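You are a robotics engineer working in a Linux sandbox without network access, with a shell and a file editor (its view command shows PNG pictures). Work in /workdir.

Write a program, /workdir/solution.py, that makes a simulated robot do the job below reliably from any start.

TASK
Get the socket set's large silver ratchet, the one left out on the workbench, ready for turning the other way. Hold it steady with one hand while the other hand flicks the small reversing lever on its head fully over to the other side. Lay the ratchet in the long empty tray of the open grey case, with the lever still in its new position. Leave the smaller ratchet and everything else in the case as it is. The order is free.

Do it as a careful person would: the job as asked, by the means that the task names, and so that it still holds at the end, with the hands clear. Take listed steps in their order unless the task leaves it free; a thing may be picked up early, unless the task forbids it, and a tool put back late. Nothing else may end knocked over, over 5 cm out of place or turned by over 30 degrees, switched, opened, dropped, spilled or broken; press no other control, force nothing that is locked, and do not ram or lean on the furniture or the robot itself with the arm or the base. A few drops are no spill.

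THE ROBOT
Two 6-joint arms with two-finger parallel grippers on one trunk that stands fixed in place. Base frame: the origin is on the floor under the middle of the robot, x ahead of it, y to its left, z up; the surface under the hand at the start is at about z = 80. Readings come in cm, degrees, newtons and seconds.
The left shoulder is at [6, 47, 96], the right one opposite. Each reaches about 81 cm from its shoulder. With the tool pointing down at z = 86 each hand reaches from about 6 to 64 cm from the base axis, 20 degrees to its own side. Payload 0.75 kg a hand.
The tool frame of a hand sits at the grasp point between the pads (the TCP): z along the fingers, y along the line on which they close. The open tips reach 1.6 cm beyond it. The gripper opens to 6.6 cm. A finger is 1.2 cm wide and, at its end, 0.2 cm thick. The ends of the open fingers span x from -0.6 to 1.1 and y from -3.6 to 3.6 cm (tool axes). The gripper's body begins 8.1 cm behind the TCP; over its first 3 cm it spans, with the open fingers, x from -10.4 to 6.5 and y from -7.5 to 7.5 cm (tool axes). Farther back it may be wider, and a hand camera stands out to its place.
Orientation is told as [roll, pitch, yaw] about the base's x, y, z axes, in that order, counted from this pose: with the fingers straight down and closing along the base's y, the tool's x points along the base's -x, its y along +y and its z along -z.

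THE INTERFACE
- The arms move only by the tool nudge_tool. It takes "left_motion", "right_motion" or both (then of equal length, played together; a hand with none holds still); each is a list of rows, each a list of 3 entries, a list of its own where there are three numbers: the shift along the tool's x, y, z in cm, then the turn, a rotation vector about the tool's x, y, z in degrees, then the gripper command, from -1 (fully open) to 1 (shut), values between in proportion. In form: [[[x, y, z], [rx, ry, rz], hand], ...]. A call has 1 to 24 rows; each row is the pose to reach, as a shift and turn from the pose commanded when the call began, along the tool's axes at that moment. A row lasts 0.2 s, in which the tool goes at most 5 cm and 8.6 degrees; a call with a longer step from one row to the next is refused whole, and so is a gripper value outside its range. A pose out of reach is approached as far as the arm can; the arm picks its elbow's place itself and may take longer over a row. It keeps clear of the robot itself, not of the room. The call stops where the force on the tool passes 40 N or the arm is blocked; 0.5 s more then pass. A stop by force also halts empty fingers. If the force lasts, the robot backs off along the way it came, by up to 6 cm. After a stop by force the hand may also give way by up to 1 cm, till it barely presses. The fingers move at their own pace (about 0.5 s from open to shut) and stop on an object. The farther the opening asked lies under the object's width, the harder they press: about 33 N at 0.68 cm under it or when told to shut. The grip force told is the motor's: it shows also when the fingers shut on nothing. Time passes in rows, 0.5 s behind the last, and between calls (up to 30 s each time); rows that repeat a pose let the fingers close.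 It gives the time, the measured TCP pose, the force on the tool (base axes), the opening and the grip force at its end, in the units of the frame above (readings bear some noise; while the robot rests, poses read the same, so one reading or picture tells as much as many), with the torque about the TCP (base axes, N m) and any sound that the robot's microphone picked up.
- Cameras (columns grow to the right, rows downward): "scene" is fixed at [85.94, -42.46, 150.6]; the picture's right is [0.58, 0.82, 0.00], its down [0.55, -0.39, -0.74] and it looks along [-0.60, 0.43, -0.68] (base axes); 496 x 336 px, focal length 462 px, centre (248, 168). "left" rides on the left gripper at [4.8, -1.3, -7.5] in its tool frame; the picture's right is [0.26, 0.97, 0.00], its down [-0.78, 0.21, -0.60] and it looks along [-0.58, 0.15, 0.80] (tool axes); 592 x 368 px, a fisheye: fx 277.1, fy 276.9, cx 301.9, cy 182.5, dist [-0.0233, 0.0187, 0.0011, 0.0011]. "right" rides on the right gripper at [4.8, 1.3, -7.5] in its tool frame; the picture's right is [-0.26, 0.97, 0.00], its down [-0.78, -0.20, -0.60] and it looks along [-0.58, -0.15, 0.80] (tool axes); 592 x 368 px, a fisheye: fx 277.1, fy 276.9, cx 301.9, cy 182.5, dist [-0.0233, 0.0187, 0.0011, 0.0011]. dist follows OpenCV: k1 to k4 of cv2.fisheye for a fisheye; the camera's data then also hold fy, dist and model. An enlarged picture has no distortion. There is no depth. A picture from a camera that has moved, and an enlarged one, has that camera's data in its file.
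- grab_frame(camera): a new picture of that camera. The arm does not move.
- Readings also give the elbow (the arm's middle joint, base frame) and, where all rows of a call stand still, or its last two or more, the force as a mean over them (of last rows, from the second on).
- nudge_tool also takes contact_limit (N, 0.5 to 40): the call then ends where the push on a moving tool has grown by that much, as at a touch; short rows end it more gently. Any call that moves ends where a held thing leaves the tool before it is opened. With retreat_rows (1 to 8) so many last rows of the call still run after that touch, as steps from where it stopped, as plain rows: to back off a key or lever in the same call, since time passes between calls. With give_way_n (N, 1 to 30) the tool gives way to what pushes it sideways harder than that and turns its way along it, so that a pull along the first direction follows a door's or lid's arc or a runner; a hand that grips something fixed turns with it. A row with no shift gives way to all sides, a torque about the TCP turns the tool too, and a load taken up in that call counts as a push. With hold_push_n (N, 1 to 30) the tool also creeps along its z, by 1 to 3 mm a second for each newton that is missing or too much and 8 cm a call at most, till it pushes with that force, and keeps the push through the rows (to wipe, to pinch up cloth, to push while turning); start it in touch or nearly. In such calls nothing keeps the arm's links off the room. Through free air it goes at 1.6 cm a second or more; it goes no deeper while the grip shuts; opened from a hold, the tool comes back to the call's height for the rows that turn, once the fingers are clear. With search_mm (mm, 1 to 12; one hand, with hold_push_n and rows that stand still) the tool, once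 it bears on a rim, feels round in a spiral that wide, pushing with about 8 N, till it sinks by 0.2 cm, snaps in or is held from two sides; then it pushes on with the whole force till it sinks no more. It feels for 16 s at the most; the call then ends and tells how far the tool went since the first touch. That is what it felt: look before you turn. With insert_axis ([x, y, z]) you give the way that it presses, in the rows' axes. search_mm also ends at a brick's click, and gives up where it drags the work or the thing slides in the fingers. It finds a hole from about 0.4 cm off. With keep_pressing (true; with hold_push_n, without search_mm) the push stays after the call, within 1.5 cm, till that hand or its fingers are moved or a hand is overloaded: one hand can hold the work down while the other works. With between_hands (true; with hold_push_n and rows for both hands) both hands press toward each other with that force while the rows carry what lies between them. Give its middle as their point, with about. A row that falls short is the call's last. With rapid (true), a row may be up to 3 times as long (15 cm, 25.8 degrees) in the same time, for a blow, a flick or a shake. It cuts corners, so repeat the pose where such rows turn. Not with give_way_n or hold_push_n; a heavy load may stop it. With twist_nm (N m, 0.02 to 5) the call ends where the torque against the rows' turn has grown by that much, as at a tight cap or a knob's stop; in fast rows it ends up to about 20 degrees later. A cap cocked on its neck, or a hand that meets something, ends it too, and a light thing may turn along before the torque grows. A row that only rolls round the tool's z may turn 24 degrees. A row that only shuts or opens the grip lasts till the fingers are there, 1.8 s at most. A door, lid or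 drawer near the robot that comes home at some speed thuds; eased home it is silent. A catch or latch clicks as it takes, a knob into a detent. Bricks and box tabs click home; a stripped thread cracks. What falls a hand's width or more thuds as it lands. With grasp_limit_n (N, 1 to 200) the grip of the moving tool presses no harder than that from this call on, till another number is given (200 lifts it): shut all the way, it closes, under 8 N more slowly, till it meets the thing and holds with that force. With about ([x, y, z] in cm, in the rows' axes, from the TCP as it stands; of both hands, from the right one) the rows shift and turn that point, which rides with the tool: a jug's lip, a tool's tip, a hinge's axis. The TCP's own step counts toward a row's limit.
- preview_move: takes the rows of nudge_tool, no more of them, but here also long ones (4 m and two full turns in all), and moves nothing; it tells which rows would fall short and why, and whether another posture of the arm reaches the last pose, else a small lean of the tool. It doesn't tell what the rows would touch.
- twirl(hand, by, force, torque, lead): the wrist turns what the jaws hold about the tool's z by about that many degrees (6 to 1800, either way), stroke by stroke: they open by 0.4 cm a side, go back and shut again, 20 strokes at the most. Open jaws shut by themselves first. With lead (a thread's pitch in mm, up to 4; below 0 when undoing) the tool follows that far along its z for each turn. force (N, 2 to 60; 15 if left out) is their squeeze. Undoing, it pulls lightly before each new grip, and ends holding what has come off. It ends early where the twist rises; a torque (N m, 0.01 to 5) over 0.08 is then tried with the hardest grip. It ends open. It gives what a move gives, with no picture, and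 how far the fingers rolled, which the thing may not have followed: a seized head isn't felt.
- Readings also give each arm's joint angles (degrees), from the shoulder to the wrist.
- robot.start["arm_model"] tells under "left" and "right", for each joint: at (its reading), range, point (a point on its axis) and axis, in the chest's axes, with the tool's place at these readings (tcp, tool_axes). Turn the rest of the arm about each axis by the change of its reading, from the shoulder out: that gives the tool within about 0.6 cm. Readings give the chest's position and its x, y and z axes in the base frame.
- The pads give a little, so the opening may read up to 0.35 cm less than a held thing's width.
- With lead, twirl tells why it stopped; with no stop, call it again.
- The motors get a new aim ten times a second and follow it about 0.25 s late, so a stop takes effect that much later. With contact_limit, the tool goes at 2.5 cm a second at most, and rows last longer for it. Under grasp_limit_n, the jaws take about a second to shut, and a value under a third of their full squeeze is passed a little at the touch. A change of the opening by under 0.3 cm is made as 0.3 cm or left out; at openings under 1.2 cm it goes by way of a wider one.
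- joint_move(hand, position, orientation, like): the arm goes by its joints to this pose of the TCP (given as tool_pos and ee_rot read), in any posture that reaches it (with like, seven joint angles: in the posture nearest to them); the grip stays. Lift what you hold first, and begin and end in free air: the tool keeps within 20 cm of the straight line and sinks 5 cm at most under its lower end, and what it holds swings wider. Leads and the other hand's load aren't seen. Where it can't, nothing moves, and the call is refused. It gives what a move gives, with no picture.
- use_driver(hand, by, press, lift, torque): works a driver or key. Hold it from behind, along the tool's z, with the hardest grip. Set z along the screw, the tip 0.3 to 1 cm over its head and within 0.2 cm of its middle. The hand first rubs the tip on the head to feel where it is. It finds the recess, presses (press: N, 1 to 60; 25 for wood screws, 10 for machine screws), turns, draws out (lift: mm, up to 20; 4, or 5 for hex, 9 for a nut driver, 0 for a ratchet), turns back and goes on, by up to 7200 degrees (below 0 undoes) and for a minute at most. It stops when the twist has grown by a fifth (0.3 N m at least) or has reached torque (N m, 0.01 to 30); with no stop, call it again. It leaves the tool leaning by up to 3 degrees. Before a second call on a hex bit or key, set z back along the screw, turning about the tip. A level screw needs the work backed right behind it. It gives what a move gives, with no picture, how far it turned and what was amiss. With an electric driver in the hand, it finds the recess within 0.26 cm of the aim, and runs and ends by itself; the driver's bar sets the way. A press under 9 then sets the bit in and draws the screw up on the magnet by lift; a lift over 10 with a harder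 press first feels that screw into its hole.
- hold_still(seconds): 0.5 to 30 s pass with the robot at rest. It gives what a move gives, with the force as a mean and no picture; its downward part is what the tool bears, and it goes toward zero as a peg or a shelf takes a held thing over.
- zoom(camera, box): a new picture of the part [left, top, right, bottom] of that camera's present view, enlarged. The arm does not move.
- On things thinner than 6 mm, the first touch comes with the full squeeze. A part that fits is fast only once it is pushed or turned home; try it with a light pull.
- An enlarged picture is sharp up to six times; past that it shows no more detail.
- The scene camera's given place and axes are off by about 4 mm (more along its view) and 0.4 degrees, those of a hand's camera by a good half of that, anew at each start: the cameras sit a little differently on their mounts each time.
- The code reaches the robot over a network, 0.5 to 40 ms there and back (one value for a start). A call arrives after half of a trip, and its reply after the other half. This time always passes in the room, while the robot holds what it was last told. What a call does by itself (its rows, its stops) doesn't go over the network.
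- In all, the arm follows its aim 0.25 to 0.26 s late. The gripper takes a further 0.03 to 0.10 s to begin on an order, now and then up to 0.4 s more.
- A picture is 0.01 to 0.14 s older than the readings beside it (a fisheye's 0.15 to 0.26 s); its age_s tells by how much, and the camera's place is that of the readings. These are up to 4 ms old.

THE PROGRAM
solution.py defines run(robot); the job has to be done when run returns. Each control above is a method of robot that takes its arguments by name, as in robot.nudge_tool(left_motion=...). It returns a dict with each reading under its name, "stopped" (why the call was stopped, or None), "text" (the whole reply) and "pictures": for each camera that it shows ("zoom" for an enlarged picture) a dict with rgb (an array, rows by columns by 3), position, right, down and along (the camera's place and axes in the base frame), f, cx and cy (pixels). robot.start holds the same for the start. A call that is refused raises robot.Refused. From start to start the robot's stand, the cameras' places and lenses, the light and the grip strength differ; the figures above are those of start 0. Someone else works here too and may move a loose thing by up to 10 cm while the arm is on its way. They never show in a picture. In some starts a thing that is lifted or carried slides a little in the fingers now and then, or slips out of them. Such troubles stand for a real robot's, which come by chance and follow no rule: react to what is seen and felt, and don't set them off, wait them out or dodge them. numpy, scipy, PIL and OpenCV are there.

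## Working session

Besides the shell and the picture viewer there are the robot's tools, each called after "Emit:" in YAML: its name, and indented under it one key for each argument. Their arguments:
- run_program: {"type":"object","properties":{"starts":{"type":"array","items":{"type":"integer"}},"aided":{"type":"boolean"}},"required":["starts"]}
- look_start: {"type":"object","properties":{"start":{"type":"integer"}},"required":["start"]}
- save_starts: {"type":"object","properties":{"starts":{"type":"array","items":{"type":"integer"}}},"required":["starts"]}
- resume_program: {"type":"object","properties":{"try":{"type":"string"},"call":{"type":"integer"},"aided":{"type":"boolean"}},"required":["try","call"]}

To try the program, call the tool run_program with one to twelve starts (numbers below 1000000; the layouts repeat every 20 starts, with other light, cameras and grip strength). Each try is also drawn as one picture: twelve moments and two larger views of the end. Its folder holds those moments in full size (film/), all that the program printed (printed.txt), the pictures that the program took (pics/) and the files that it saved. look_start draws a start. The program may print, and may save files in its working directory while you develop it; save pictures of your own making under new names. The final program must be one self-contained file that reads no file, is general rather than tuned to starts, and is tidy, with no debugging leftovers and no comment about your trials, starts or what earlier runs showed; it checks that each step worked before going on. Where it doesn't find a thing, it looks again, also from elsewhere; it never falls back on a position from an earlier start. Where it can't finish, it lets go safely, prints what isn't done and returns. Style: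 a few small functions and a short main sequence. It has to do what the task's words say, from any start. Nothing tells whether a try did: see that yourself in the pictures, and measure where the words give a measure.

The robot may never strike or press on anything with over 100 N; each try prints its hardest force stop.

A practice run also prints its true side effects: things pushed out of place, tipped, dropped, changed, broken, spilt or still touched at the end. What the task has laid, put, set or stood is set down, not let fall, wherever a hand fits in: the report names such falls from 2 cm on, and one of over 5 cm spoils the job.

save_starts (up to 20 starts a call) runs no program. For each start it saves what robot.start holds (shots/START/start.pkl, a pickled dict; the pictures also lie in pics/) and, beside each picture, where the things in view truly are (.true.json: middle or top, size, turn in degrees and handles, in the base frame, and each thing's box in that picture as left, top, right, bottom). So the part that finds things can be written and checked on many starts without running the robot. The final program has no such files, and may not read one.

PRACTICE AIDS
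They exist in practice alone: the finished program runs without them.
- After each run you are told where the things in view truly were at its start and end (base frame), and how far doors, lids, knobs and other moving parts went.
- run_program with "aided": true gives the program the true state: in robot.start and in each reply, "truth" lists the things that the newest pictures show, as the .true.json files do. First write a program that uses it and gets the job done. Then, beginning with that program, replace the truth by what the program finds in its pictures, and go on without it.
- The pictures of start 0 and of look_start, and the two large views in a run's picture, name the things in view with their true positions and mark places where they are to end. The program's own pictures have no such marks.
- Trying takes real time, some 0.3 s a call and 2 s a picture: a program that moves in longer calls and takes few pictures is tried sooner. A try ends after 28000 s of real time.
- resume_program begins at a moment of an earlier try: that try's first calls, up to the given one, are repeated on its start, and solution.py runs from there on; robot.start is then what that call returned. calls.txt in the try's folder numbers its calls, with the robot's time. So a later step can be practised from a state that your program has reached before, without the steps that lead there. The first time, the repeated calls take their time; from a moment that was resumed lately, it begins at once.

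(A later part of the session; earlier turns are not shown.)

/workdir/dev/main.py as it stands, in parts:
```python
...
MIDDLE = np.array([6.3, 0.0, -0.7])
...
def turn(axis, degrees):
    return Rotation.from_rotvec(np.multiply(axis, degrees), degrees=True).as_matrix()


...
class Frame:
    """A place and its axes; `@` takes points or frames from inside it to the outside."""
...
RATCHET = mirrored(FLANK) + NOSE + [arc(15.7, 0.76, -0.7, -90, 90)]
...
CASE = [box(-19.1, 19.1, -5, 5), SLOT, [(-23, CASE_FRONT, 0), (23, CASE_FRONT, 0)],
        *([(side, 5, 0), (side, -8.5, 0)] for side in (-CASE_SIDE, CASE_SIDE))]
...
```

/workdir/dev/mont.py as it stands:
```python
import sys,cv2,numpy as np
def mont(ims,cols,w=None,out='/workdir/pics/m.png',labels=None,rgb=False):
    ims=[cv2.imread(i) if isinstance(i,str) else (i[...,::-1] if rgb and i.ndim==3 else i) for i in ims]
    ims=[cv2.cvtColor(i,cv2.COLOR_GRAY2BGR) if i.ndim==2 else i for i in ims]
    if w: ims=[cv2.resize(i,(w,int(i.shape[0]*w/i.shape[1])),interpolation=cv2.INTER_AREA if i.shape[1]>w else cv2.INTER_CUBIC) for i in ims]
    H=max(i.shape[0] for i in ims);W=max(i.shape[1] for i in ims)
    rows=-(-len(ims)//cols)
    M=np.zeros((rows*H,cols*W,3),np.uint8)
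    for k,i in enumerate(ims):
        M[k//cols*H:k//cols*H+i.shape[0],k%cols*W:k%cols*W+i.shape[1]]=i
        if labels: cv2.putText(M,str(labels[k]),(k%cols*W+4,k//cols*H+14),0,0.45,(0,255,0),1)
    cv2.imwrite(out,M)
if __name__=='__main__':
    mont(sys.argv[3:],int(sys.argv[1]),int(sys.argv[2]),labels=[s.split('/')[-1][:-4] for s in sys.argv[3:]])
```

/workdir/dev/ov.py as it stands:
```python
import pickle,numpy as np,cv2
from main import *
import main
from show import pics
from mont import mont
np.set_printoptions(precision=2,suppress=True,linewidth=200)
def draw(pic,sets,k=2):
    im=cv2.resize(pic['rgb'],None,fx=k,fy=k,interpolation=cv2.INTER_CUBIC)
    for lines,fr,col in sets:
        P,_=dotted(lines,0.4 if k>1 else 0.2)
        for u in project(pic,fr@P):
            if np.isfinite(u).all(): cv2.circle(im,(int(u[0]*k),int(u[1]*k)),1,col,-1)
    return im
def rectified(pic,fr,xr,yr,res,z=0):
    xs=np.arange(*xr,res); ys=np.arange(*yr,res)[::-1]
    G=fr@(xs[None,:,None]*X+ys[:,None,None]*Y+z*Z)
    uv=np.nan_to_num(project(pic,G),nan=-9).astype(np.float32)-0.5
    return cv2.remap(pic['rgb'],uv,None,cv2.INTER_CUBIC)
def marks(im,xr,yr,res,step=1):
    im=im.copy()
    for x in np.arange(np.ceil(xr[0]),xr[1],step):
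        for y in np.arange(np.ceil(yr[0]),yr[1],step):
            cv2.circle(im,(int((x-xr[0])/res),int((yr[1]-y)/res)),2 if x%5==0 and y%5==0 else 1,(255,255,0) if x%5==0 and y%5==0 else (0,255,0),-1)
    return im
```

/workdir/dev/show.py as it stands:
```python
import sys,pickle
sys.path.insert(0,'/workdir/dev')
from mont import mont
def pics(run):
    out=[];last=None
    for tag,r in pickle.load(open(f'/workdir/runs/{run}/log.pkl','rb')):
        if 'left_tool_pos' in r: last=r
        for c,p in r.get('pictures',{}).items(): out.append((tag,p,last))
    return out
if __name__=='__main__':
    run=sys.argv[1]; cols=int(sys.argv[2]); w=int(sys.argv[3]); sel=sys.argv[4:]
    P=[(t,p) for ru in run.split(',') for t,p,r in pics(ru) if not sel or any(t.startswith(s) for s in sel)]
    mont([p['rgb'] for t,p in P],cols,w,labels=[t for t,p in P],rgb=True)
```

```bash
cd /workdir/dev; cat > zf.py <<'E'
"""zf.py run:idx,idx ... -> overlay of logged fits on zoom pictures"""
import sys
from ov import *
def load(run):
    L=dict(pickle.load(open(f'/workdir/runs/{run}/log.pkl','rb')))
    F=pickle.load(open(f'/workdir/runs/{run}/fits.pkl','rb'))
    return L,F
if __name__=='__main__':
    ims=[];lab=[]
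    for arg in sys.argv[3:]:
        run,_,sel=arg.partition(':')
        L,F=load(run)
        tags=[t for t in L if t.endswith('z')]
        tags=[tags[int(i)] for i in sel.split(',')] if sel else tags
        for t in tags:
            pic=L[t]['pictures']['zoom']
            sets=[(f['fit'][0],Frame(f['fit'][1],f['fit'][2]),(0,255,0)) for _,f in F if f['of']==t]
            ims.append(draw(pic,sets,1)); lab.append(run[4:]+' '+t)
    mont(ims,int(sys.argv[1]),int(sys.argv[2]),labels=lab,rgb=True)
E
for s in 0 3 4 5 7 8 9; do echo "== $s"; grep -E "fit|TROUBLE|lever_angle|!!" ../runs/009_start$s/notes.txt | sed -n '5,8p' | cut -c1-150; done; python zf.py 4 450 009_start0:0 009_start3:0,1 009_start4:0 009_start5:0 009_start7:0 009_start8:0 009_start9:0,1 009_start6:0 008_start1:0 008_start2:0
```

```text
== 0
 32 fit <[32.2  -7.23 81.78] yaw -78.8 n [ 0.01 -0.06]> 0.32 
 32 see_head TROUBLE the ratchet's head cannot be made out
 32 reverse_lever TROUBLE the ratchet's head cannot be made out
 50 fit <[33.24 -8.7  82.2 ] yaw -80.6 n [ 0.01 -0.06]> 0.89 
== 3
 30 fit <[33.75 -3.17 81.83] yaw -82.4 n [ 0.01 -0.05]> 0.70 
 30 lever_angle TROUBLE the lever cannot be made out
 30 reverse_lever TROUBLE the lever cannot be made out
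 48 fit <[33.49 -4.06 82.24] yaw -79.8 n [ 0.01 -0.06]> 0.95 
== 4
 31 fit <[37.38 -3.1  81.94] yaw -78.9 n [ 0.01 -0.06]> 0.36 
 31 see_head TROUBLE the ratchet's head cannot be made out
 31 reverse_lever TROUBLE the ratchet's head cannot be made out
 50 fit <[38.5  -3.61 82.29] yaw -79.6 n [ 0.01 -0.06]> 0.94 
== 5
 29 fit <[34.1  -8.04 82.37] yaw -85.3 n [ 0.01 -0.07]> 0.35 
 29 see_head TROUBLE the ratchet's head cannot be made out
 29 reverse_lever TROUBLE the ratchet's head cannot be made out
 48 fit <[33.56 -7.03 82.37] yaw -82.9 n [ 0.01 -0.06]> 0.99 
== 7
 30 fit <[38.4   2.09 82.46] yaw -86.1 n [ 0.01 -0.06]> 0.51 
 30 see_head TROUBLE the ratchet's head cannot be made out
 30 reverse_lever TROUBLE the ratchet's head cannot be made out
 48 fit <[37.38  2.6  82.39] yaw -83.2 n [ 0.01 -0.06]> 0.99 
== 8
 27 fit <[34.1  -2.41 82.36] yaw -88.6 n [ 0.   -0.06]> 0.50 
 27 see_head TROUBLE the ratchet's head cannot be made out
 27 reverse_lever TROUBLE the ratchet's head cannot be made out
 45 fit <[33.32 -1.   82.41] yaw -85.5 n [ 0.01 -0.06]> 0.96 
== 9
 31 fit <[37.69 -3.69 81.89] yaw -80.6 n [ 0.01 -0.06]> 0.73 
 31 lever_angle TROUBLE the lever cannot be made out
 31 reverse_lever TROUBLE the lever cannot be made out
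 49 fit <[38.15 -3.56 82.23] yaw -81.4 n [ 0.01 -0.06]> 0.94 
```

View /workdir/pics/m.png

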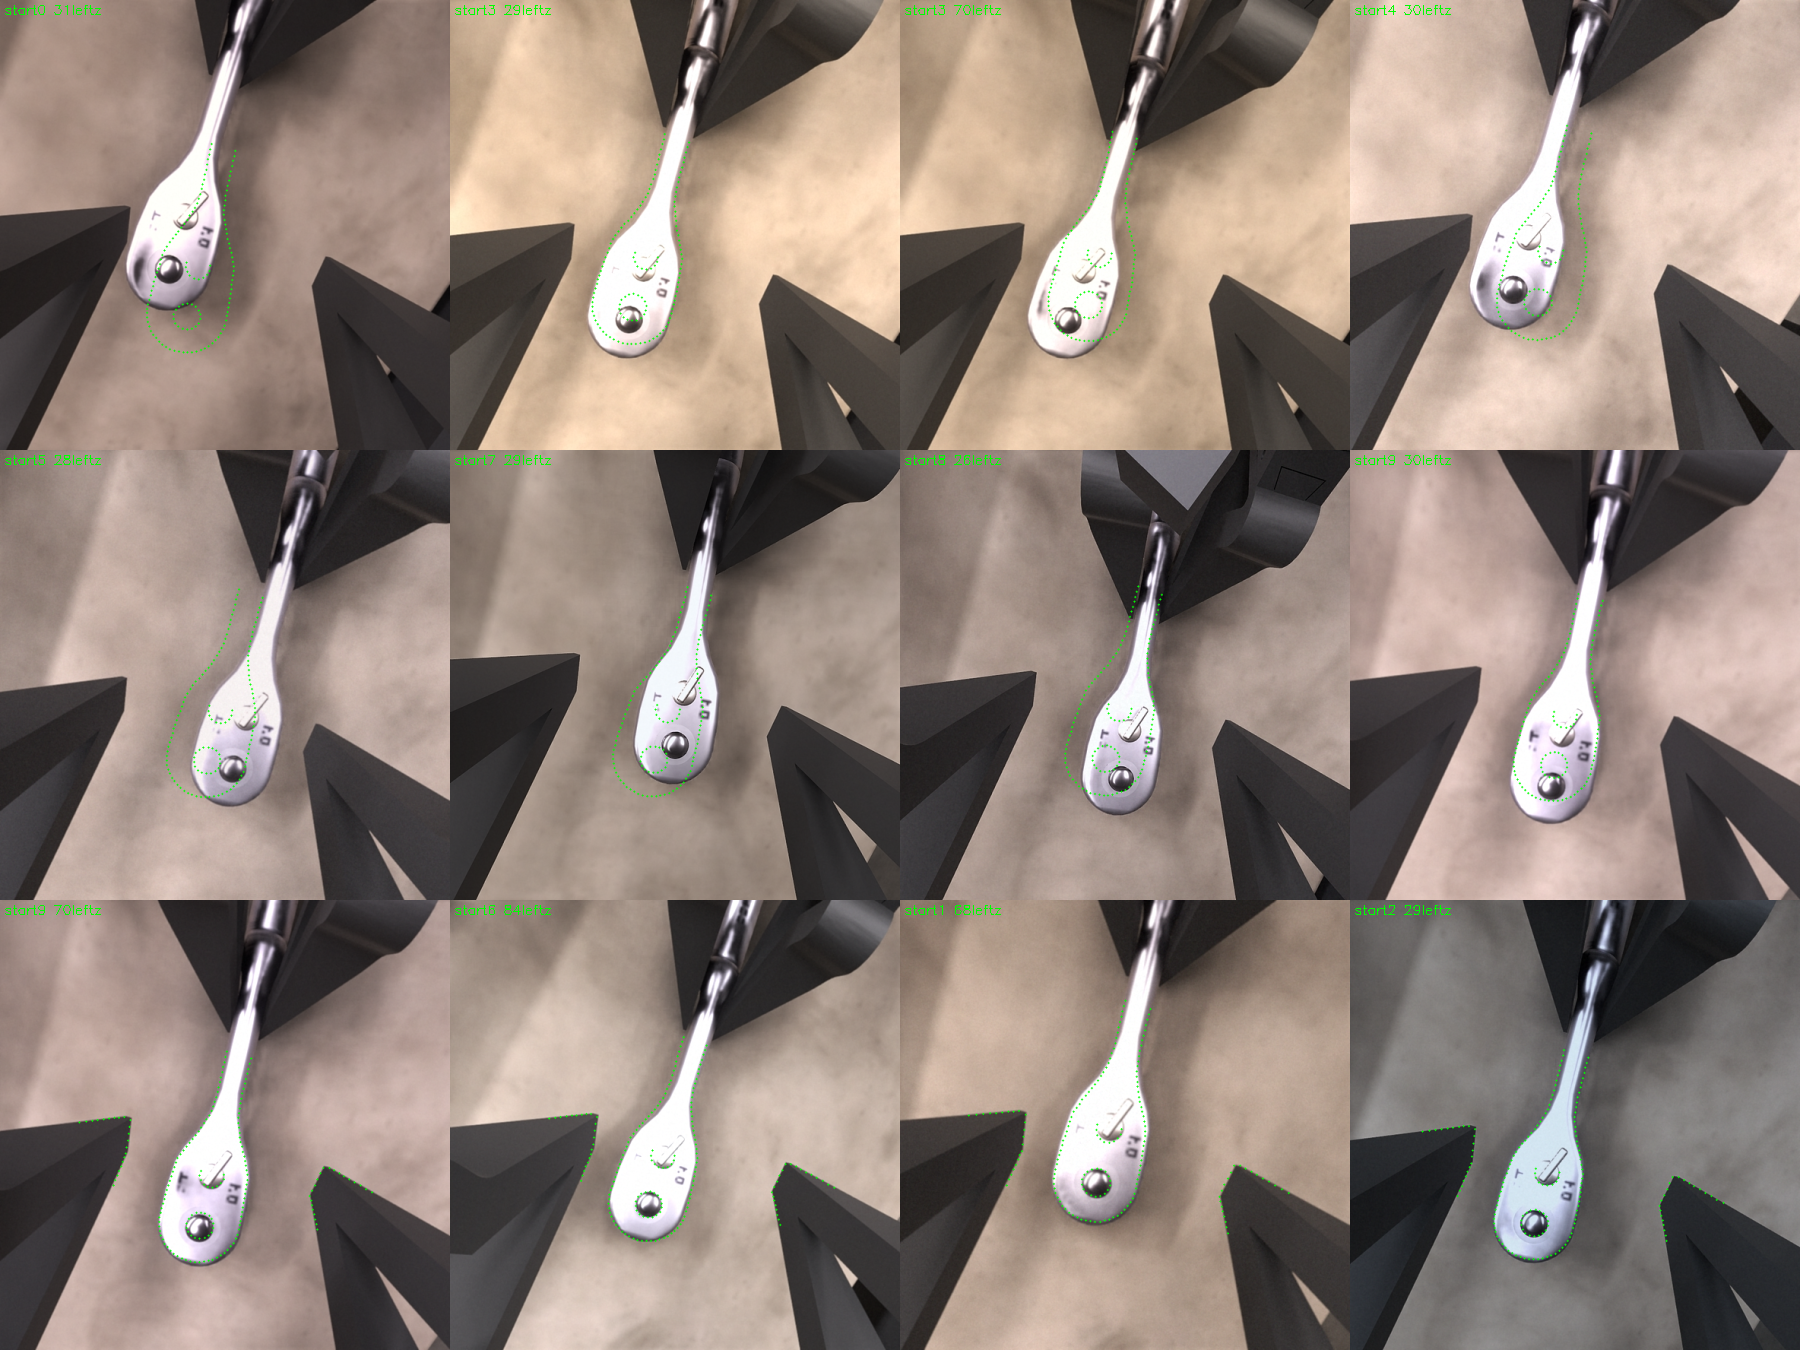

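```bash
cd /workdir/dev; for s in 0 5 7 8; do echo "== $s"; grep -E "fit|search_r|TRUE lever|touch|fingers 0" ../runs/009_start$s/notes.txt | sed -n '1,13p' | cut -c1-110; done; cat > rf.py <<'E'
"""rf.py cols w run:idx,idx ... -> overlay of logged fits on plain hand pictures"""
import sys
from zf import *
ims=[];lab=[]
for arg in sys.argv[3:]:
    run,_,sel=arg.partition(':')
    L,F=load(run)
    tags=[t for t in L if t.endswith('right') or t.endswith('left')]
    tags=[tags[int(i)] for i in sel.split(',')] if sel else tags
    for t in tags:
        pic=list(L[t]['pictures'].values())[0]
        sets=[(f['fit'][0],Frame(f['fit'][1],f['fit'][2]),(0,255,0)) for _,f in F if f['of']==t]
        ims.append(draw(pic,sets,2)); lab.append(run[4:]+' '+t)
mont(ims,int(sys.argv[1]),int(sys.argv[2]),labels=lab,rgb=True)
E
python rf.py 4 500 009_start8:0,1,2,3 009_start0:0,1,2,3 009_start5:0,1,2,3 009_start7:0,1,2,3
```

```text
== 0
  6 TRUE lever [33.4, -8.3, 82.4] [0.01, -0.06, 1.0] -24.0
  6 search_ratchet <[32.54 -7.94 82.36] yaw -76.0 n [ 0.01 -0.06]> 0.38 
  8 search_ratchet <[32.98 -9.07 82.36] yaw -79.0 n [ 0.01 -0.06]> 0.65 
  8 fit <[33.05 -9.16 82.18] yaw -80.2 n [ 0.01 -0.06]> 0.94 
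 10 search_ratchet <[32.69 -8.67 82.15] yaw -80.2 n [ 0.01 -0.06]> 0.58 
 10 fit <[32.62 -8.93 81.88] yaw -80.0 n [ 0.01 -0.06]> 0.86 
 12 search_ratchet <[32.06 -8.15 81.89] yaw -77.0 n [ 0.01 -0.06]> 0.44 
 12 fit <[32.23 -8.15 81.78] yaw -78.9 n [ 0.01 -0.06]> 0.99 
 26 touch right True [ 33.76 -14.96  81.05] lowest 80.34
 27     right fingers 0 1.05 32.9 [ 33.72 -14.83  81.05] [-3.1, -4.0, 12.4]
 29 TRUE lever [33.4, -8.2, 82.4] [0.01, -0.06, 1.0] -24.0
 29 search_ratchet <[32.22 -7.78 81.75] yaw -78.9 n [ 0.01 -0.06]> 0.37 
 29 fit <[32.14 -7.78 81.76] yaw -78.8 n [ 0.01 -0.05]> 0.99 
== 5
  6 TRUE lever [33.4, -8.3, 82.4] [0.01, -0.06, 1.0] -24.0
  6 search_ratchet <[32.59 -8.29 82.36] yaw -76.0 n [ 0.01 -0.06]> 0.47 
  8 search_ratchet <[33.23 -7.2  82.36] yaw -82.0 n [ 0.01 -0.06]> 0.57 
  8 fit <[33.29 -7.35 82.38] yaw -82.1 n [ 0.01 -0.06]> 0.98 
 10 search_ratchet <[33.77 -7.95 82.36] yaw -82.1 n [ 0.01 -0.06]> 0.52 
 10 fit <[33.78 -7.6  82.56] yaw -82.8 n [ 0.01 -0.06]> 0.99 
 12 search_ratchet <[34.14 -8.2  82.51] yaw -82.8 n [ 0.01 -0.06]> 0.54 
 12 fit <[34.13 -8.09 82.49] yaw -83.0 n [ 0.01 -0.06]> 0.98 
 23 touch right True [ 35.12 -15.12  81.99] lowest 81.04
 24     right fingers 0 1.03 32.9 [ 35.06 -15.06  82.02] [-0.1, -4.3, 15.8]
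 26 TRUE lever [33.3, -8.2, 82.4] [-0.03, -0.06, 1.0] -24.0
 26 search_ratchet <[34.25 -8.09 82.44] yaw -83.0 n [ 0.01 -0.06]> 0.34 
 26 fit <[34.21 -7.92 82.35] yaw -83.4 n [ 0.01 -0.07]> 1.00 
== 7
  6 TRUE lever [38.4, 1.7, 82.4] [0.01, -0.06, 1.0] -24.0
  6 search_ratchet <[37.49  2.51 82.36] yaw -76.0 n [ 0.01 -0.06]> 0.41 
  8 search_ratchet <[37.74  2.68 82.36] yaw -85.0 n [ 0.01 -0.06]> 0.52 
  8 fit <[37.61  2.49 82.4 ] yaw -84.3 n [ 0.01 -0.06]> 0.97 
 11 search_ratchet <[38.45  2.37 82.39] yaw -84.3 n [ 0.01 -0.06]> 0.49 
 11 fit <[38.55  2.49 82.55] yaw -85.5 n [ 0.01 -0.06]> 0.88 
 13 search_ratchet <[39.03  2.01 82.53] yaw -85.5 n [ 0.   -0.06]> 0.49 
 13 fit <[39.03  2.06 82.52] yaw -85.6 n [ 0.   -0.06]> 0.99 
 24 touch right True [39.69 -4.89 82.15] lowest 81.09
 25     right fingers 0 1.03 32.4 [39.79 -4.85 82.12] [1.6, -0.8, 12.3]
 27 TRUE lever [38.1, 1.7, 82.4] [0.0, -0.06, 1.0] -24.0
 27 search_ratchet <[38.82  1.91 82.49] yaw -82.6 n [ 0.01 -0.06]> 0.35 
 27 fit <[38.92  2.05 82.48] yaw -83.1 n [ 0.01 -0.06]> 0.95 
== 8
  6 TRUE lever [33.4, -3.3, 82.4] [0.01, -0.06, 1.0] -24.0
  6 search_ratchet <[32.84 -3.49 82.36] yaw -76.0 n [ 0.01 -0.06]> 0.49 
  8 search_ratchet <[33.21 -1.16 82.36] yaw -85.0 n [ 0.01 -0.06]> 0.56 
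  8 fit <[33.18 -1.37 82.41] yaw -85.0 n [ 0.01 -0.06]> 0.95 
 10 search_ratchet <[33.9  -2.33 82.4 ] yaw -85.0 n [ 0.01 -0.06]> 0.53 
 10 fit <[33.94 -2.06 82.53] yaw -86.0 n [ 0.01 -0.06]> 0.90 
 12 search_ratchet <[34.42 -2.66 82.5 ] yaw -86.0 n [ 0.   -0.06]> 0.53 
 12 fit <[34.39 -2.55 82.48] yaw -86.1 n [ 0.   -0.06]> 0.98 
 21 touch right True [35.05 -9.68 82.3 ] lowest 81.03
 22     right fingers 0 1.06 23.8 [35.11 -9.58 82.3 ] [0.6, -1.7, 11.9]
 24 TRUE lever [33.1, -3.2, 82.4] [-0.08, -0.07, 0.99] -24.0
 24 search_ratchet <[34.51 -2.43 82.44] yaw -86.1 n [ 0.   -0.06]> 0.36 
 24 fit <[34.51 -2.31 82.38] yaw -86.5 n [ 0.   -0.07]> 1.00 
```

View /workdir/pics/m.png

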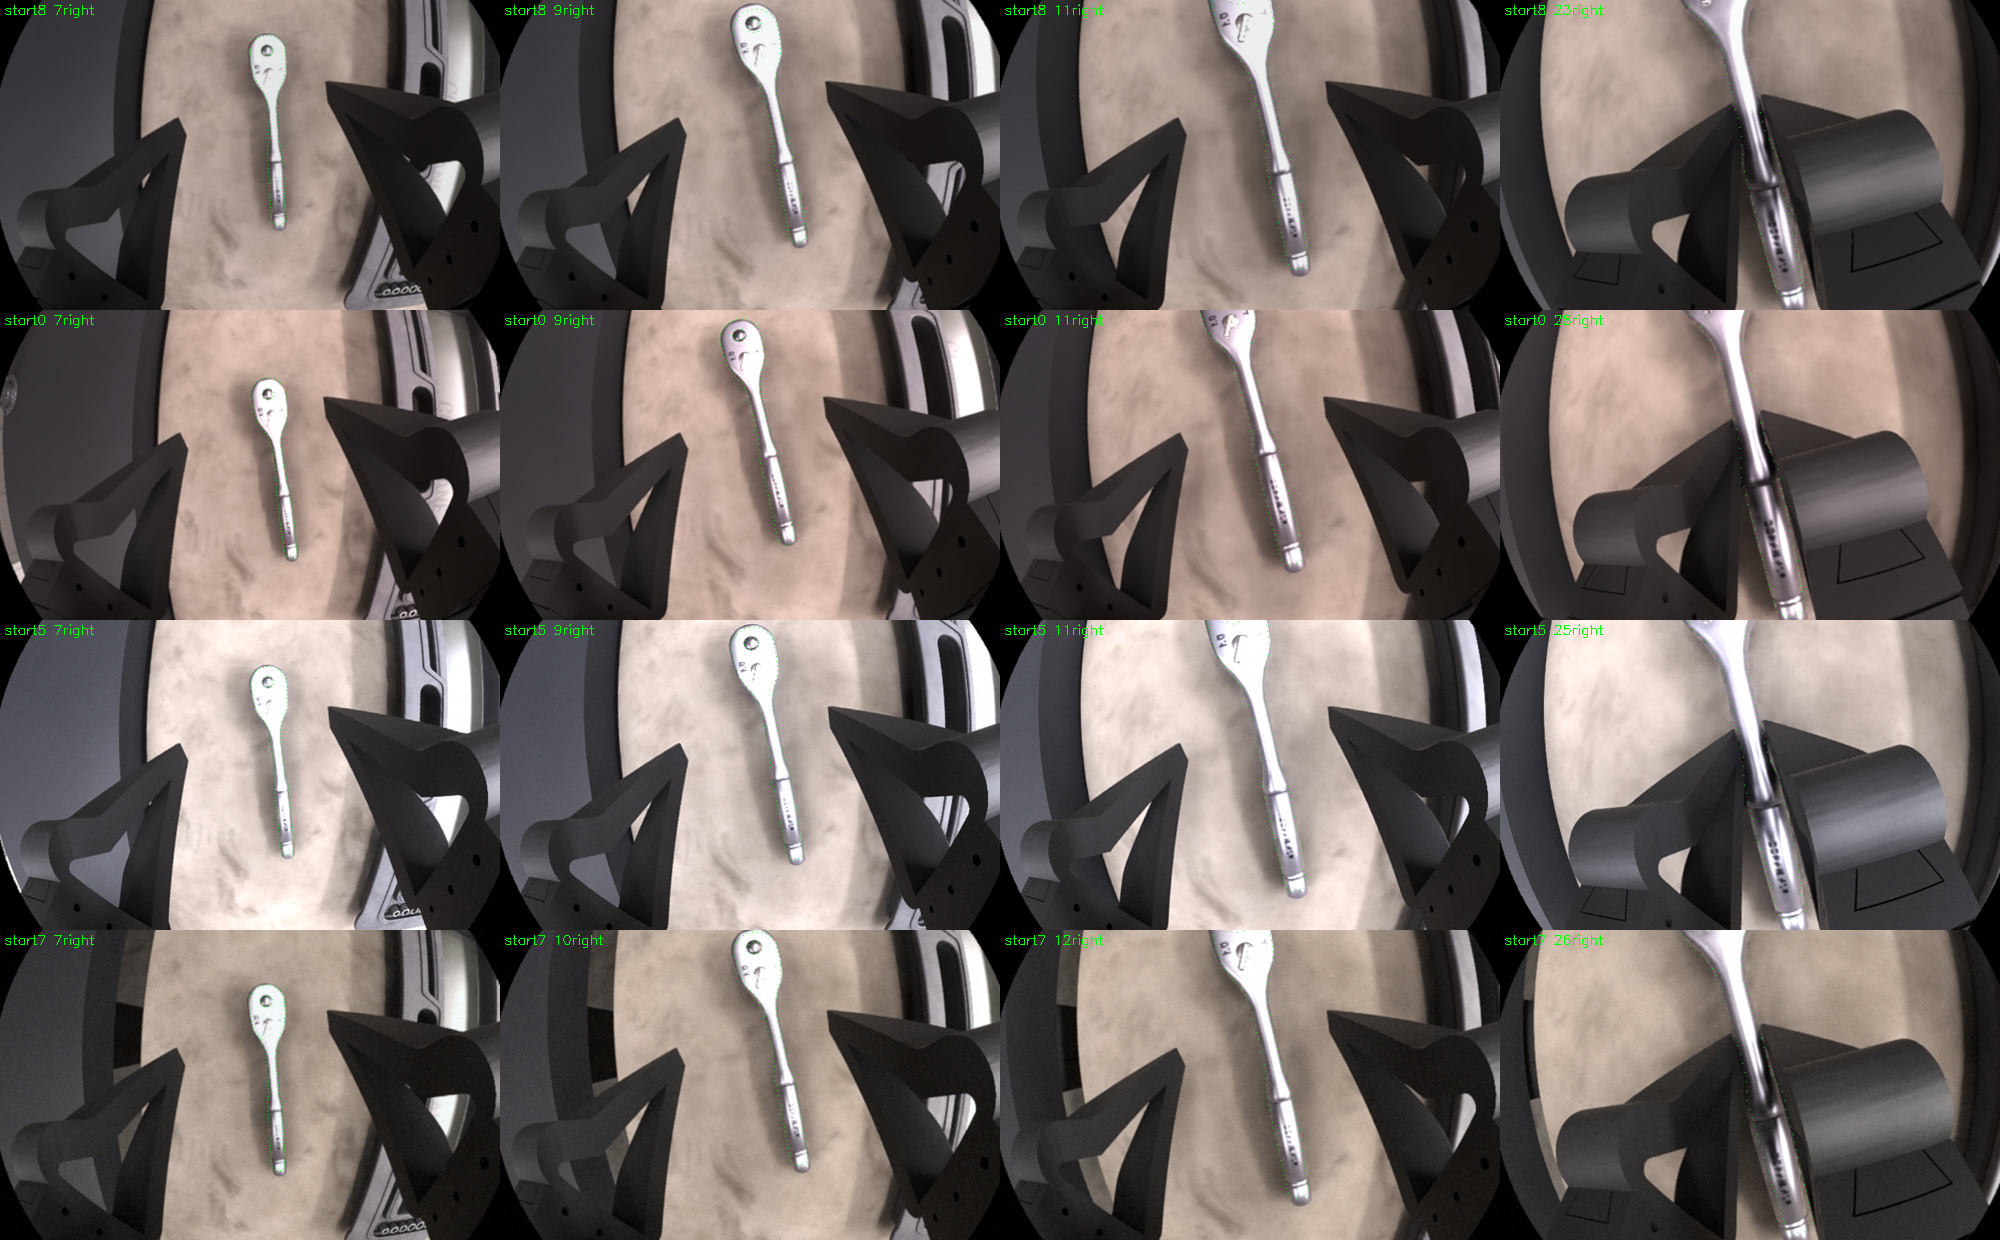

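```bash
cd /workdir/dev; cat > cal.py <<'E'
import sys
from zf import *
from scipy.optimize import least_squares
def obs(run):
    log=pickle.load(open(f'/workdir/runs/{run}/log.pkl','rb')); F=pickle.load(open(f'/workdir/runs/{run}/fits.pkl','rb'))
    out=[];last=None
    for tag,r in log:
        if 'left_tool_pos' in r: last=r
        for _,f in F:
            if f['of']!=tag: continue
            side='left' if 'left' in tag else 'right'
            n=len(f['fit'][0]); fr=Frame(f['fit'][1],f['fit'][2])
            T={t['name']:t for t in r.get('truth') or []}
            tool=Frame(last[side+'_tool_pos'],Rotation.from_euler('xyz',last[side+'_ee_rot'],degrees=True).as_matrix()@turn(Y,180))
            if n==len(RATCHET) and abs(np.array(f['fit'][0][0])[-1][0]-15.7)<.01 and 'large ratchet' in T:
                out.append((tag,side,tool,fr@MIDDLE,np.array(T['large ratchet']['centre']),fr.yaw-T['large ratchet']['yaw'],last[side+'_joint angles']))
            elif n==len(CASE) and abs(np.array(f['fit'][0][0])[0][0]+19.1)<.01 and 'case parts tray' in T:
                t=np.array(T['case parts tray']['top'])+[0.25,0,3.1]
                out.append((tag+'T',side,tool,fr@[5,0,0],t+[0,-5,0],fr.yaw+90,last[side+'_joint angles']))
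    return out
for run in sys.argv[1:]:
    O=[o for o in obs(run) if o[1]=='right']
    def res(x):
        r=[]
        for tag,s,tool,p,P,dy,q in O:
            w=tool.axes@x[:3]
            r+=list(tool.pos+turn(w,1)@(P-tool.pos)+x[3:]-p)+[(w[2]-dy)*0.15]
        return np.array(r)
    s=least_squares(res,np.zeros(6),loss='soft_l1',f_scale=0.3)
    print(run,'skew(tool)',s.x[:3].round(1),'shift',s.x[3:].round(2))
    R=res(s.x).reshape(-1,4)
    for o,r in list(zip(O,R))[:18]: print('   %-10s err %s res %s yaw %.1f/%.1f'%(o[0],(o[3]-o[4]).round(1),r[:3].round(1),o[5],r[3]/0.15))
E
python cal.py 009_start6 009_start3 | cut -c1-120; python cal.py 008_start1 008_start2 009_start0 009_start4 009_start5 009_start7 009_start8 009_start9 | grep skew
```

```text
009_start6 skew(tool) [-2.3 -0.4  0.2] shift [-0.    0.33 -0.44]
   7right     err [ 0.5 -0.  -0.1] res [-0.   0.3 -0.3] yaw -2.2/0.9
   9right     err [ 0.1 -0.1 -0.2] res [ 0.2  0.4 -0.2] yaw -2.3/0.9
   11right    err [-0.1 -0.1 -0.3] res [ 0.2  0.4 -0.2] yaw -1.8/0.5
   29right    err [-0.1  0.2 -0.4] res [ 0.1  0.1 -0.1] yaw 0.4/-1.8
   32right    err [-0.1  0.2 -0.5] res [0.1 0.2 0. ] yaw 0.0/-1.3
   34right    err [-0.1  0.4 -0.4] res [ 0.1 -0.1  0. ] yaw 0.4/-1.7
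   59right    err [ 0.4  0.5 -0. ] res [ 0.1 -0.2 -0.4] yaw -2.6/1.3
   61right    err [ 0.2  0.4 -0.1] res [ 0.1 -0.1 -0.3] yaw -2.6/1.2
   63right    err [ 0.   0.2 -0.2] res [ 0.1  0.1 -0.3] yaw -2.2/0.9
   81right    err [-0.1  0.2 -0.5] res [0.1 0.1 0. ] yaw -1.7/0.4
   119rightT  err [ 0.2 -0.3  0.3] res [ 0.2  0.5 -0.6] yaw -1.7/0.3
   121right   err [ 0.8  1.4 -1.4] res [-0.4 -1.2  1.2] yaw -1.2/-0.2
   123right   err [ 0.5  0.4 -1.6] res [-0.3 -0.   1.2] yaw -0.9/-0.5
   125right   err [ 0.2  0.5 -1.4] res [-0.1 -0.2  1. ] yaw -1.0/-0.4
   137right   err [ 0.1  0.7 -1.6] res [-0.1 -0.4  1.2] yaw -1.0/-0.4
   140right   err [ 0.1  0.5 -1.5] res [-0.1 -0.2  1. ] yaw -0.8/-0.5
   145right   err [ 0.2  0.6 -1.4] res [-0.3 -0.2  1. ] yaw -1.0/-0.4
   169right   err [0.5 0.2 0.3] res [-0.1  0.  -0.6] yaw -2.6/1.2
009_start3 skew(tool) [ 1.2 -3.6 -0.5] shift [-0.21 -0.09 -0.38]
   7right     err [-0.1 -1.1 -0.1] res [-0.1  0.1 -0.1] yaw 0.7/0.4
   9right     err [-0.3 -0.8 -0.4] res [ 0.1  0.1 -0.1] yaw 0.3/0.7
   11right    err [-0.4 -0.3 -0.4] res [ 0.1 -0.  -0. ] yaw 0.6/0.5
   26right    err [-0.2 -0.1 -0.4] res [-0.1 -0.  -0.1] yaw 1.2/-0.2
   47right    err [-0.  -1.1 -0.1] res [-0.1  0.1 -0.1] yaw 1.2/-0.1
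   49right    err [-0.3 -0.8 -0.3] res [ 0.   0.1 -0.2] yaw 0.8/0.2
   51right    err [-0.3 -0.3 -0.4] res [ 0.  -0.  -0.1] yaw 1.0/0.1
   67right    err [-0.1 -0.2 -0.4] res [-0.1  0.1 -0. ] yaw 3.4/-2.4
   88right    err [ 0.  -1.  -0.1] res [-0.1  0.  -0. ] yaw 1.1/-0.1
   90right    err [-0.3 -0.8 -0.4] res [ 0.1  0.1 -0.1] yaw 0.5/0.5
   92right    err [-0.3 -0.3 -0.4] res [ 0.1 -0.1 -0. ] yaw 0.8/0.2
   107right   err [-0.2 -0.1 -0.4] res [-0.   0.  -0.1] yaw 0.7/0.2
   142rightT  err [-0.4 -0.3 -0.3] res [ 0.1 -0.5 -0.2] yaw 0.2/-0.5
   144right   err [-0.2 -1.  -0.6] res [-0.   0.   0.4] yaw -0.1/1.1
   146right   err [-0.4 -0.6 -0.7] res [ 0.1 -0.1  0.3] yaw 0.2/0.8
   148right   err [-0.3 -0.3 -0.6] res [ 0.1 -0.1  0.3] yaw 0.4/0.6
   164right   err [ 0.  -0.1 -0.7] res [-0.2 -0.   0.4] yaw 3.5/-2.5
008_start1 skew(tool) [-1.3  0.9 -2.8] shift [-0.12  0.21  0.15]
008_start2 skew(tool) [ 1.1 -1.5 -1.9] shift [ 0.24  0.11 -0.41]
009_start0 skew(tool) [-1.  -5.2 -1.2] shift [-1.11  0.33 -0.51]
009_start4 skew(tool) [ 0.8 -3.5 -2.3] shift [-0.46  0.31 -0.28]
009_start5 skew(tool) [0.8 3.6 3.4] shift [0.6  0.07 0.05]
009_start7 skew(tool) [2.  4.3 6.6] shift [ 0.49 -0.01  0.15]
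009_start8 skew(tool) [0.4 6.5 6.6] shift [0.71 0.3  0.13]
009_start9 skew(tool) [ 0.7 -0.4  1.6] shift [ 0.02 -0.23 -0.3 ]
```

```bash
cd /workdir/runs; echo 6; awk '$1>=108 && $1<=147' 009_start6/notes.txt | grep -E "TRUE|fit|touch|fingers 0|!!" | cut -c1-120; echo 3;  awk '$1>=160' 009_start3/notes.txt | cut -c1-150; echo 9; awk '$1>=70 && $1<=130' 009_start9/notes.txt | grep -E "TRUE|tip|touch|fingers|!!|lever_angle" | cut -c1-110
```

```text
6
111 TRUE ratchet [45.6, -5.5, 81.3] -79.0 4 [79.9, 82.8]
111 TRUE lever [44.4, 0.7, 82.4] [0.04, -0.05, 1.0] 24.0
111 fit <[44.18  0.7  80.91] yaw -84.9 n [ 0.01 -0.07]> 0.98 
120 TRUE ratchet [45.5, -5.5, 81.3] -79.0 3 [80.0, 82.7]
120 TRUE lever [44.3, 0.7, 82.4] [0.01, -0.06, 1.0] 24.0
120 fit <[ 67.5  -15.29  84.15] yaw -91.7 n [-0.  0.]> 0.97 
122 fit <[45.21  2.1  80.86] yaw -80.2 n [ 0.01 -0.05]> 0.82 
124 fit <[44.95  1.   80.82] yaw -79.9 n [ 0.01 -0.06]> 0.88 
126 fit <[44.6   1.18 80.88] yaw -80.0 n [ 0.01 -0.04]> 0.93 
135 touch right True [45.09 -4.29 81.69] lowest 79.61
136     right fingers 0 1.16 19.6 [45.   -4.26 81.58] [-9.3, -12.6, 21.1]
138 TRUE ratchet [45.4, -5.4, 81.4] -78.0 3 [80.0, 82.7]
138 TRUE lever [44.1, 0.7, 82.4] [0.0, -0.06, 1.0] 24.0
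138 fit <[44.28  1.4  80.88] yaw -79.0 n [ 0.01 -0.07]> 0.98 
141 TRUE ratchet [43.1, -5.9, 87.9] -77.0 3 [86.5, 89.3]
141 TRUE lever [41.7, 0.2, 88.9] [-0.01, -0.06, 1.0] 24.0
141 fit <[41.85  0.76 87.49] yaw -77.8 n [ 0.01 -0.06]> 0.96 
146 TRUE ratchet [65.3, -21.3, 87.6] -90.0 4 [86.3, 89.0]
146 TRUE lever [65.3, -15.1, 88.6] [-0.03, -0.05, 1.0] 24.0
146 fit <[ 65.65 -14.51  87.29] yaw -91.0 n [-0.   -0.07]> 0.95 
3
160     right at [34.64 -8.2  81.33] miss [-0.01  0.01  0.  ] lag [-0.    0.39  0.23  0.73 -0.51 -0.8 ] F [-4.0, -6.3, 6.3] w 1.98
161     right at [34.66 -8.17 81.33] miss [0.02 0.03 0.15] lag [ 0.01  0.55  0.26  0.74 -0.6  -0.8 ] F [-3.7, -5.8, 6.6] w 1.98
162     right at [34.7  -8.15 81.34] miss [0.04 0.02 0.16] lag [ 0.05  0.76  0.19  0.54 -0.57 -0.56] F [-2.6, -4.1, 9.2] w 2.0
162 touch right True [34.7  -8.15 81.34] lowest 80.40
163     right fingers 0 1.09 33.0 [34.67 -8.08 81.32] [-3.5, -4.5, 9.8]
165 TRUE ratchet [35.0, -8.8, 81.3] -82.0 3 [80.0, 82.7]
165 TRUE lever [34.1, -2.6, 82.4] [0.01, -0.06, 1.0] 24.0
165 search_ratchet <[33.8  -2.79 81.71] yaw -78.6 n [ 0.01 -0.06]> 0.36 
165 fit <[33.77 -2.74 81.69] yaw -78.5 n [ 0.01 -0.06]> 0.98 
165 grasp <[33.77 -2.74 81.69] yaw -78.5 n [ 0.01 -0.06]> 
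166 !! stopped in row 6 (right hand): the held thing left the tool; the commanded pose is now the measured one []
166     right at [34.81 -8.43 86.85] miss [-0.07 -0.25 -0.71] lag [0. 0. 0. 0. 0. 0.] F [-2.4, -3.0, -1.7] w 0.0
167     right at [34.84 -8.14 87.45] miss [-0.04  0.04 -0.11] lag [ 0.01 -1.43 -0.19  0.08  0.26 -0.34] F [2.9, 2.4, -6.9] w 0.0
167 transfer TROUBLE the ratchet is not in the hand
9
 71 TRUE ratchet [39.2, -9.4, 81.4] -80.0 4 [79.9, 82.8]
 71 TRUE lever [38.1, -3.3, 82.4] [-0.02, -0.06, 1.0] -24.0
 71 lever_angle -24 
 71 see_fingertip [-0.2   2.79  1.72] 
 73 see_head  tip at [ 0.84 -1.42  2.7 ]
 75 see_head  tip at [ 0.73 -1.08  1.05]
 77 TRUE ratchet [39.2, -9.5, 81.4] -80.0 4 [79.9, 82.8]
 77 see_head  tip at [ 0.81 -1.06  0.48]
 80 touch left True [40.02 -2.94 85.02] lowest 84.36
 81 TRUE ratchet [39.3, -9.5, 81.4] -80.0 4 [79.9, 82.8]
 81 TRUE lever [38.1, -3.4, 82.4] [-0.02, -0.06, 1.0] -24.0
 81 see_head  tip at [ 0.85 -1.06  0.41]
 82     left fingers 4.61 4.64 0.8 [39.59 -3.01 84.35] [0.2, -3.9, 5.2]
 83     left fingers 4.21 4.26 1.2 [39.51 -3.06 84.32] [-6.8, 6.4, 1.2]
 84     left fingers 3.81 3.84 1.3 [39.43 -3.08 84.3 ] [-10.2, 5.1, 0.4]
 85     left fingers 3.41 3.49 2.1 [39.36 -3.09 84.42] [-4.4, -4.0, 1.0]
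 86     left fingers 3.01 3.1 3.6 [39.34 -3.14 84.46] [-7.6, -3.8, -1.5]
 87     left fingers 2.61 2.82 12.5 [39.46 -3.11 84.52] [-10.7, 0.5, 0.0]
 88     left fingers 2.21 2.78 31.5 [39.52 -3.1  84.54] [-13.2, 0.2, -1.3]
 89     left fingers 1.81 2.78 31.0 [39.7  -3.1  84.62] [-16.5, 6.6, -3.2]
 90     left fingers 1.41 2.72 30.1 [39.74 -3.12 84.8 ] [-18.0, 6.3, -6.5]
 91     left fingers 1.01 2.72 29.0 [39.9  -3.23 84.8 ] [4.5, -24.0, -3.3]
 92     left fingers 0.61 2.69 28.7 [39.87 -3.14 84.83] [-7.4, -10.3, -6.6]
 93 !! stopped in row 2 (left hand): the held thing left the tool; the commanded pose is now the measured one 
 94     left fingers 1.61 1.6 0.2 [39.22 -3.69 85.03] [-3.9, 6.1, -1.3]
 97     left fingers 5.4 5.41 0.2 [39.36 -3.77 88.4 ] [14.2, -18.0, -2.5]
 99 TRUE ratchet [39.9, -9.6, 81.5] -82.0 11 [79.9, 83.0]
 99 TRUE lever [39.1, -3.3, 82.4] [0.19, -0.02, 0.98] -24.0
 99 see_head  tip at [-0.29 -3.12  4.87]
 99 lever_angle -22 
 99 see_fingertip [-0.2   2.8   1.72] 
101 TRUE lever [39.1, -3.4, 82.4] [0.19, -0.02, 0.98] -24.0
101 see_head  tip at [ 0.65 -1.2   3.21]
103 see_head  tip at [ 0.66 -1.21  0.78]
105 see_head  tip at [ 0.85 -1.05  0.64]
112 touch left False [40.84 -3.26 84.33] lowest 84.45
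113 TRUE ratchet [39.9, -9.6, 81.4] -82.0 11 [79.8, 83.1]
113 TRUE lever [39.2, -3.4, 82.4] [0.19, -0.02, 0.98] -24.0
113 see_head  tip at [ 1.08 -1.25 -0.33]
114     left fingers 4.61 4.64 0.7 [40.65 -3.37 84.22] [-0.7, -2.8, 5.1]
115     left fingers 4.21 4.26 0.7 [40.53 -3.41 84.19] [-5.7, 2.2, 5.4]
116     left fingers 3.81 3.81 1.5 [40.42 -3.47 84.18] [-2.6, -3.5, 4.8]
117     left fingers 3.41 3.49 2.4 [40.32 -3.49 83.99] [-13.2, 5.8, 0.4]
118     left fingers 3.01 3.07 2.7 [40.24 -3.51 83.98] [-18.7, 11.5, -0.2]
119     left fingers 2.61 2.72 5.4 [40.2  -3.52 84.  ] [-7.1, -3.7, 1.2]
120     left fingers 2.21 2.43 13.0 [40.24 -3.58 84.17] [-15.1, 2.5, 0.1]
121     left fingers 1.81 2.18 18.8 [40.39 -3.71 84.29] [-9.8, -5.4, 0.0]
122     left fingers 1.41 2.05 29.3 [40.36 -3.7  84.28] [-14.2, -3.5, -1.2]
123     left fingers 1.01 2.05 29.1 [40.39 -3.68 84.29] [-5.7, -15.8, 0.4]
124     left fingers 0.61 2.05 28.1 [40.44 -3.67 84.24] [1.2, -27.0, 1.5]
126     left fingers 2.5 2.5 0.2 [40.18 -3.86 84.59] [1.9, -5.2, -1.5]
128     left fingers 5.4 5.41 0.0 [40.26 -3.68 87.57] [9.6, -13.7, -4.6]
130 TRUE ratchet [40.0, -9.4, 81.4] -83.0 14 [79.7, 83.1]
130 TRUE lever [39.3, -3.2, 82.4] [0.25, -0.02, 0.97] -24.0
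130 see_head  tip at [-0.34 -2.44  4.34]
130 lever_angle -20 
130 see_fingertip [-0.18  2.79  1.7 ] 
```

```bash
cd /workdir/dev; python zf.py 5 380 009_start9:1,2,3,4,5,6,7,8,9,10,11,12,13,14,15,16,17,18,19,20
```

```text
(no output)
```

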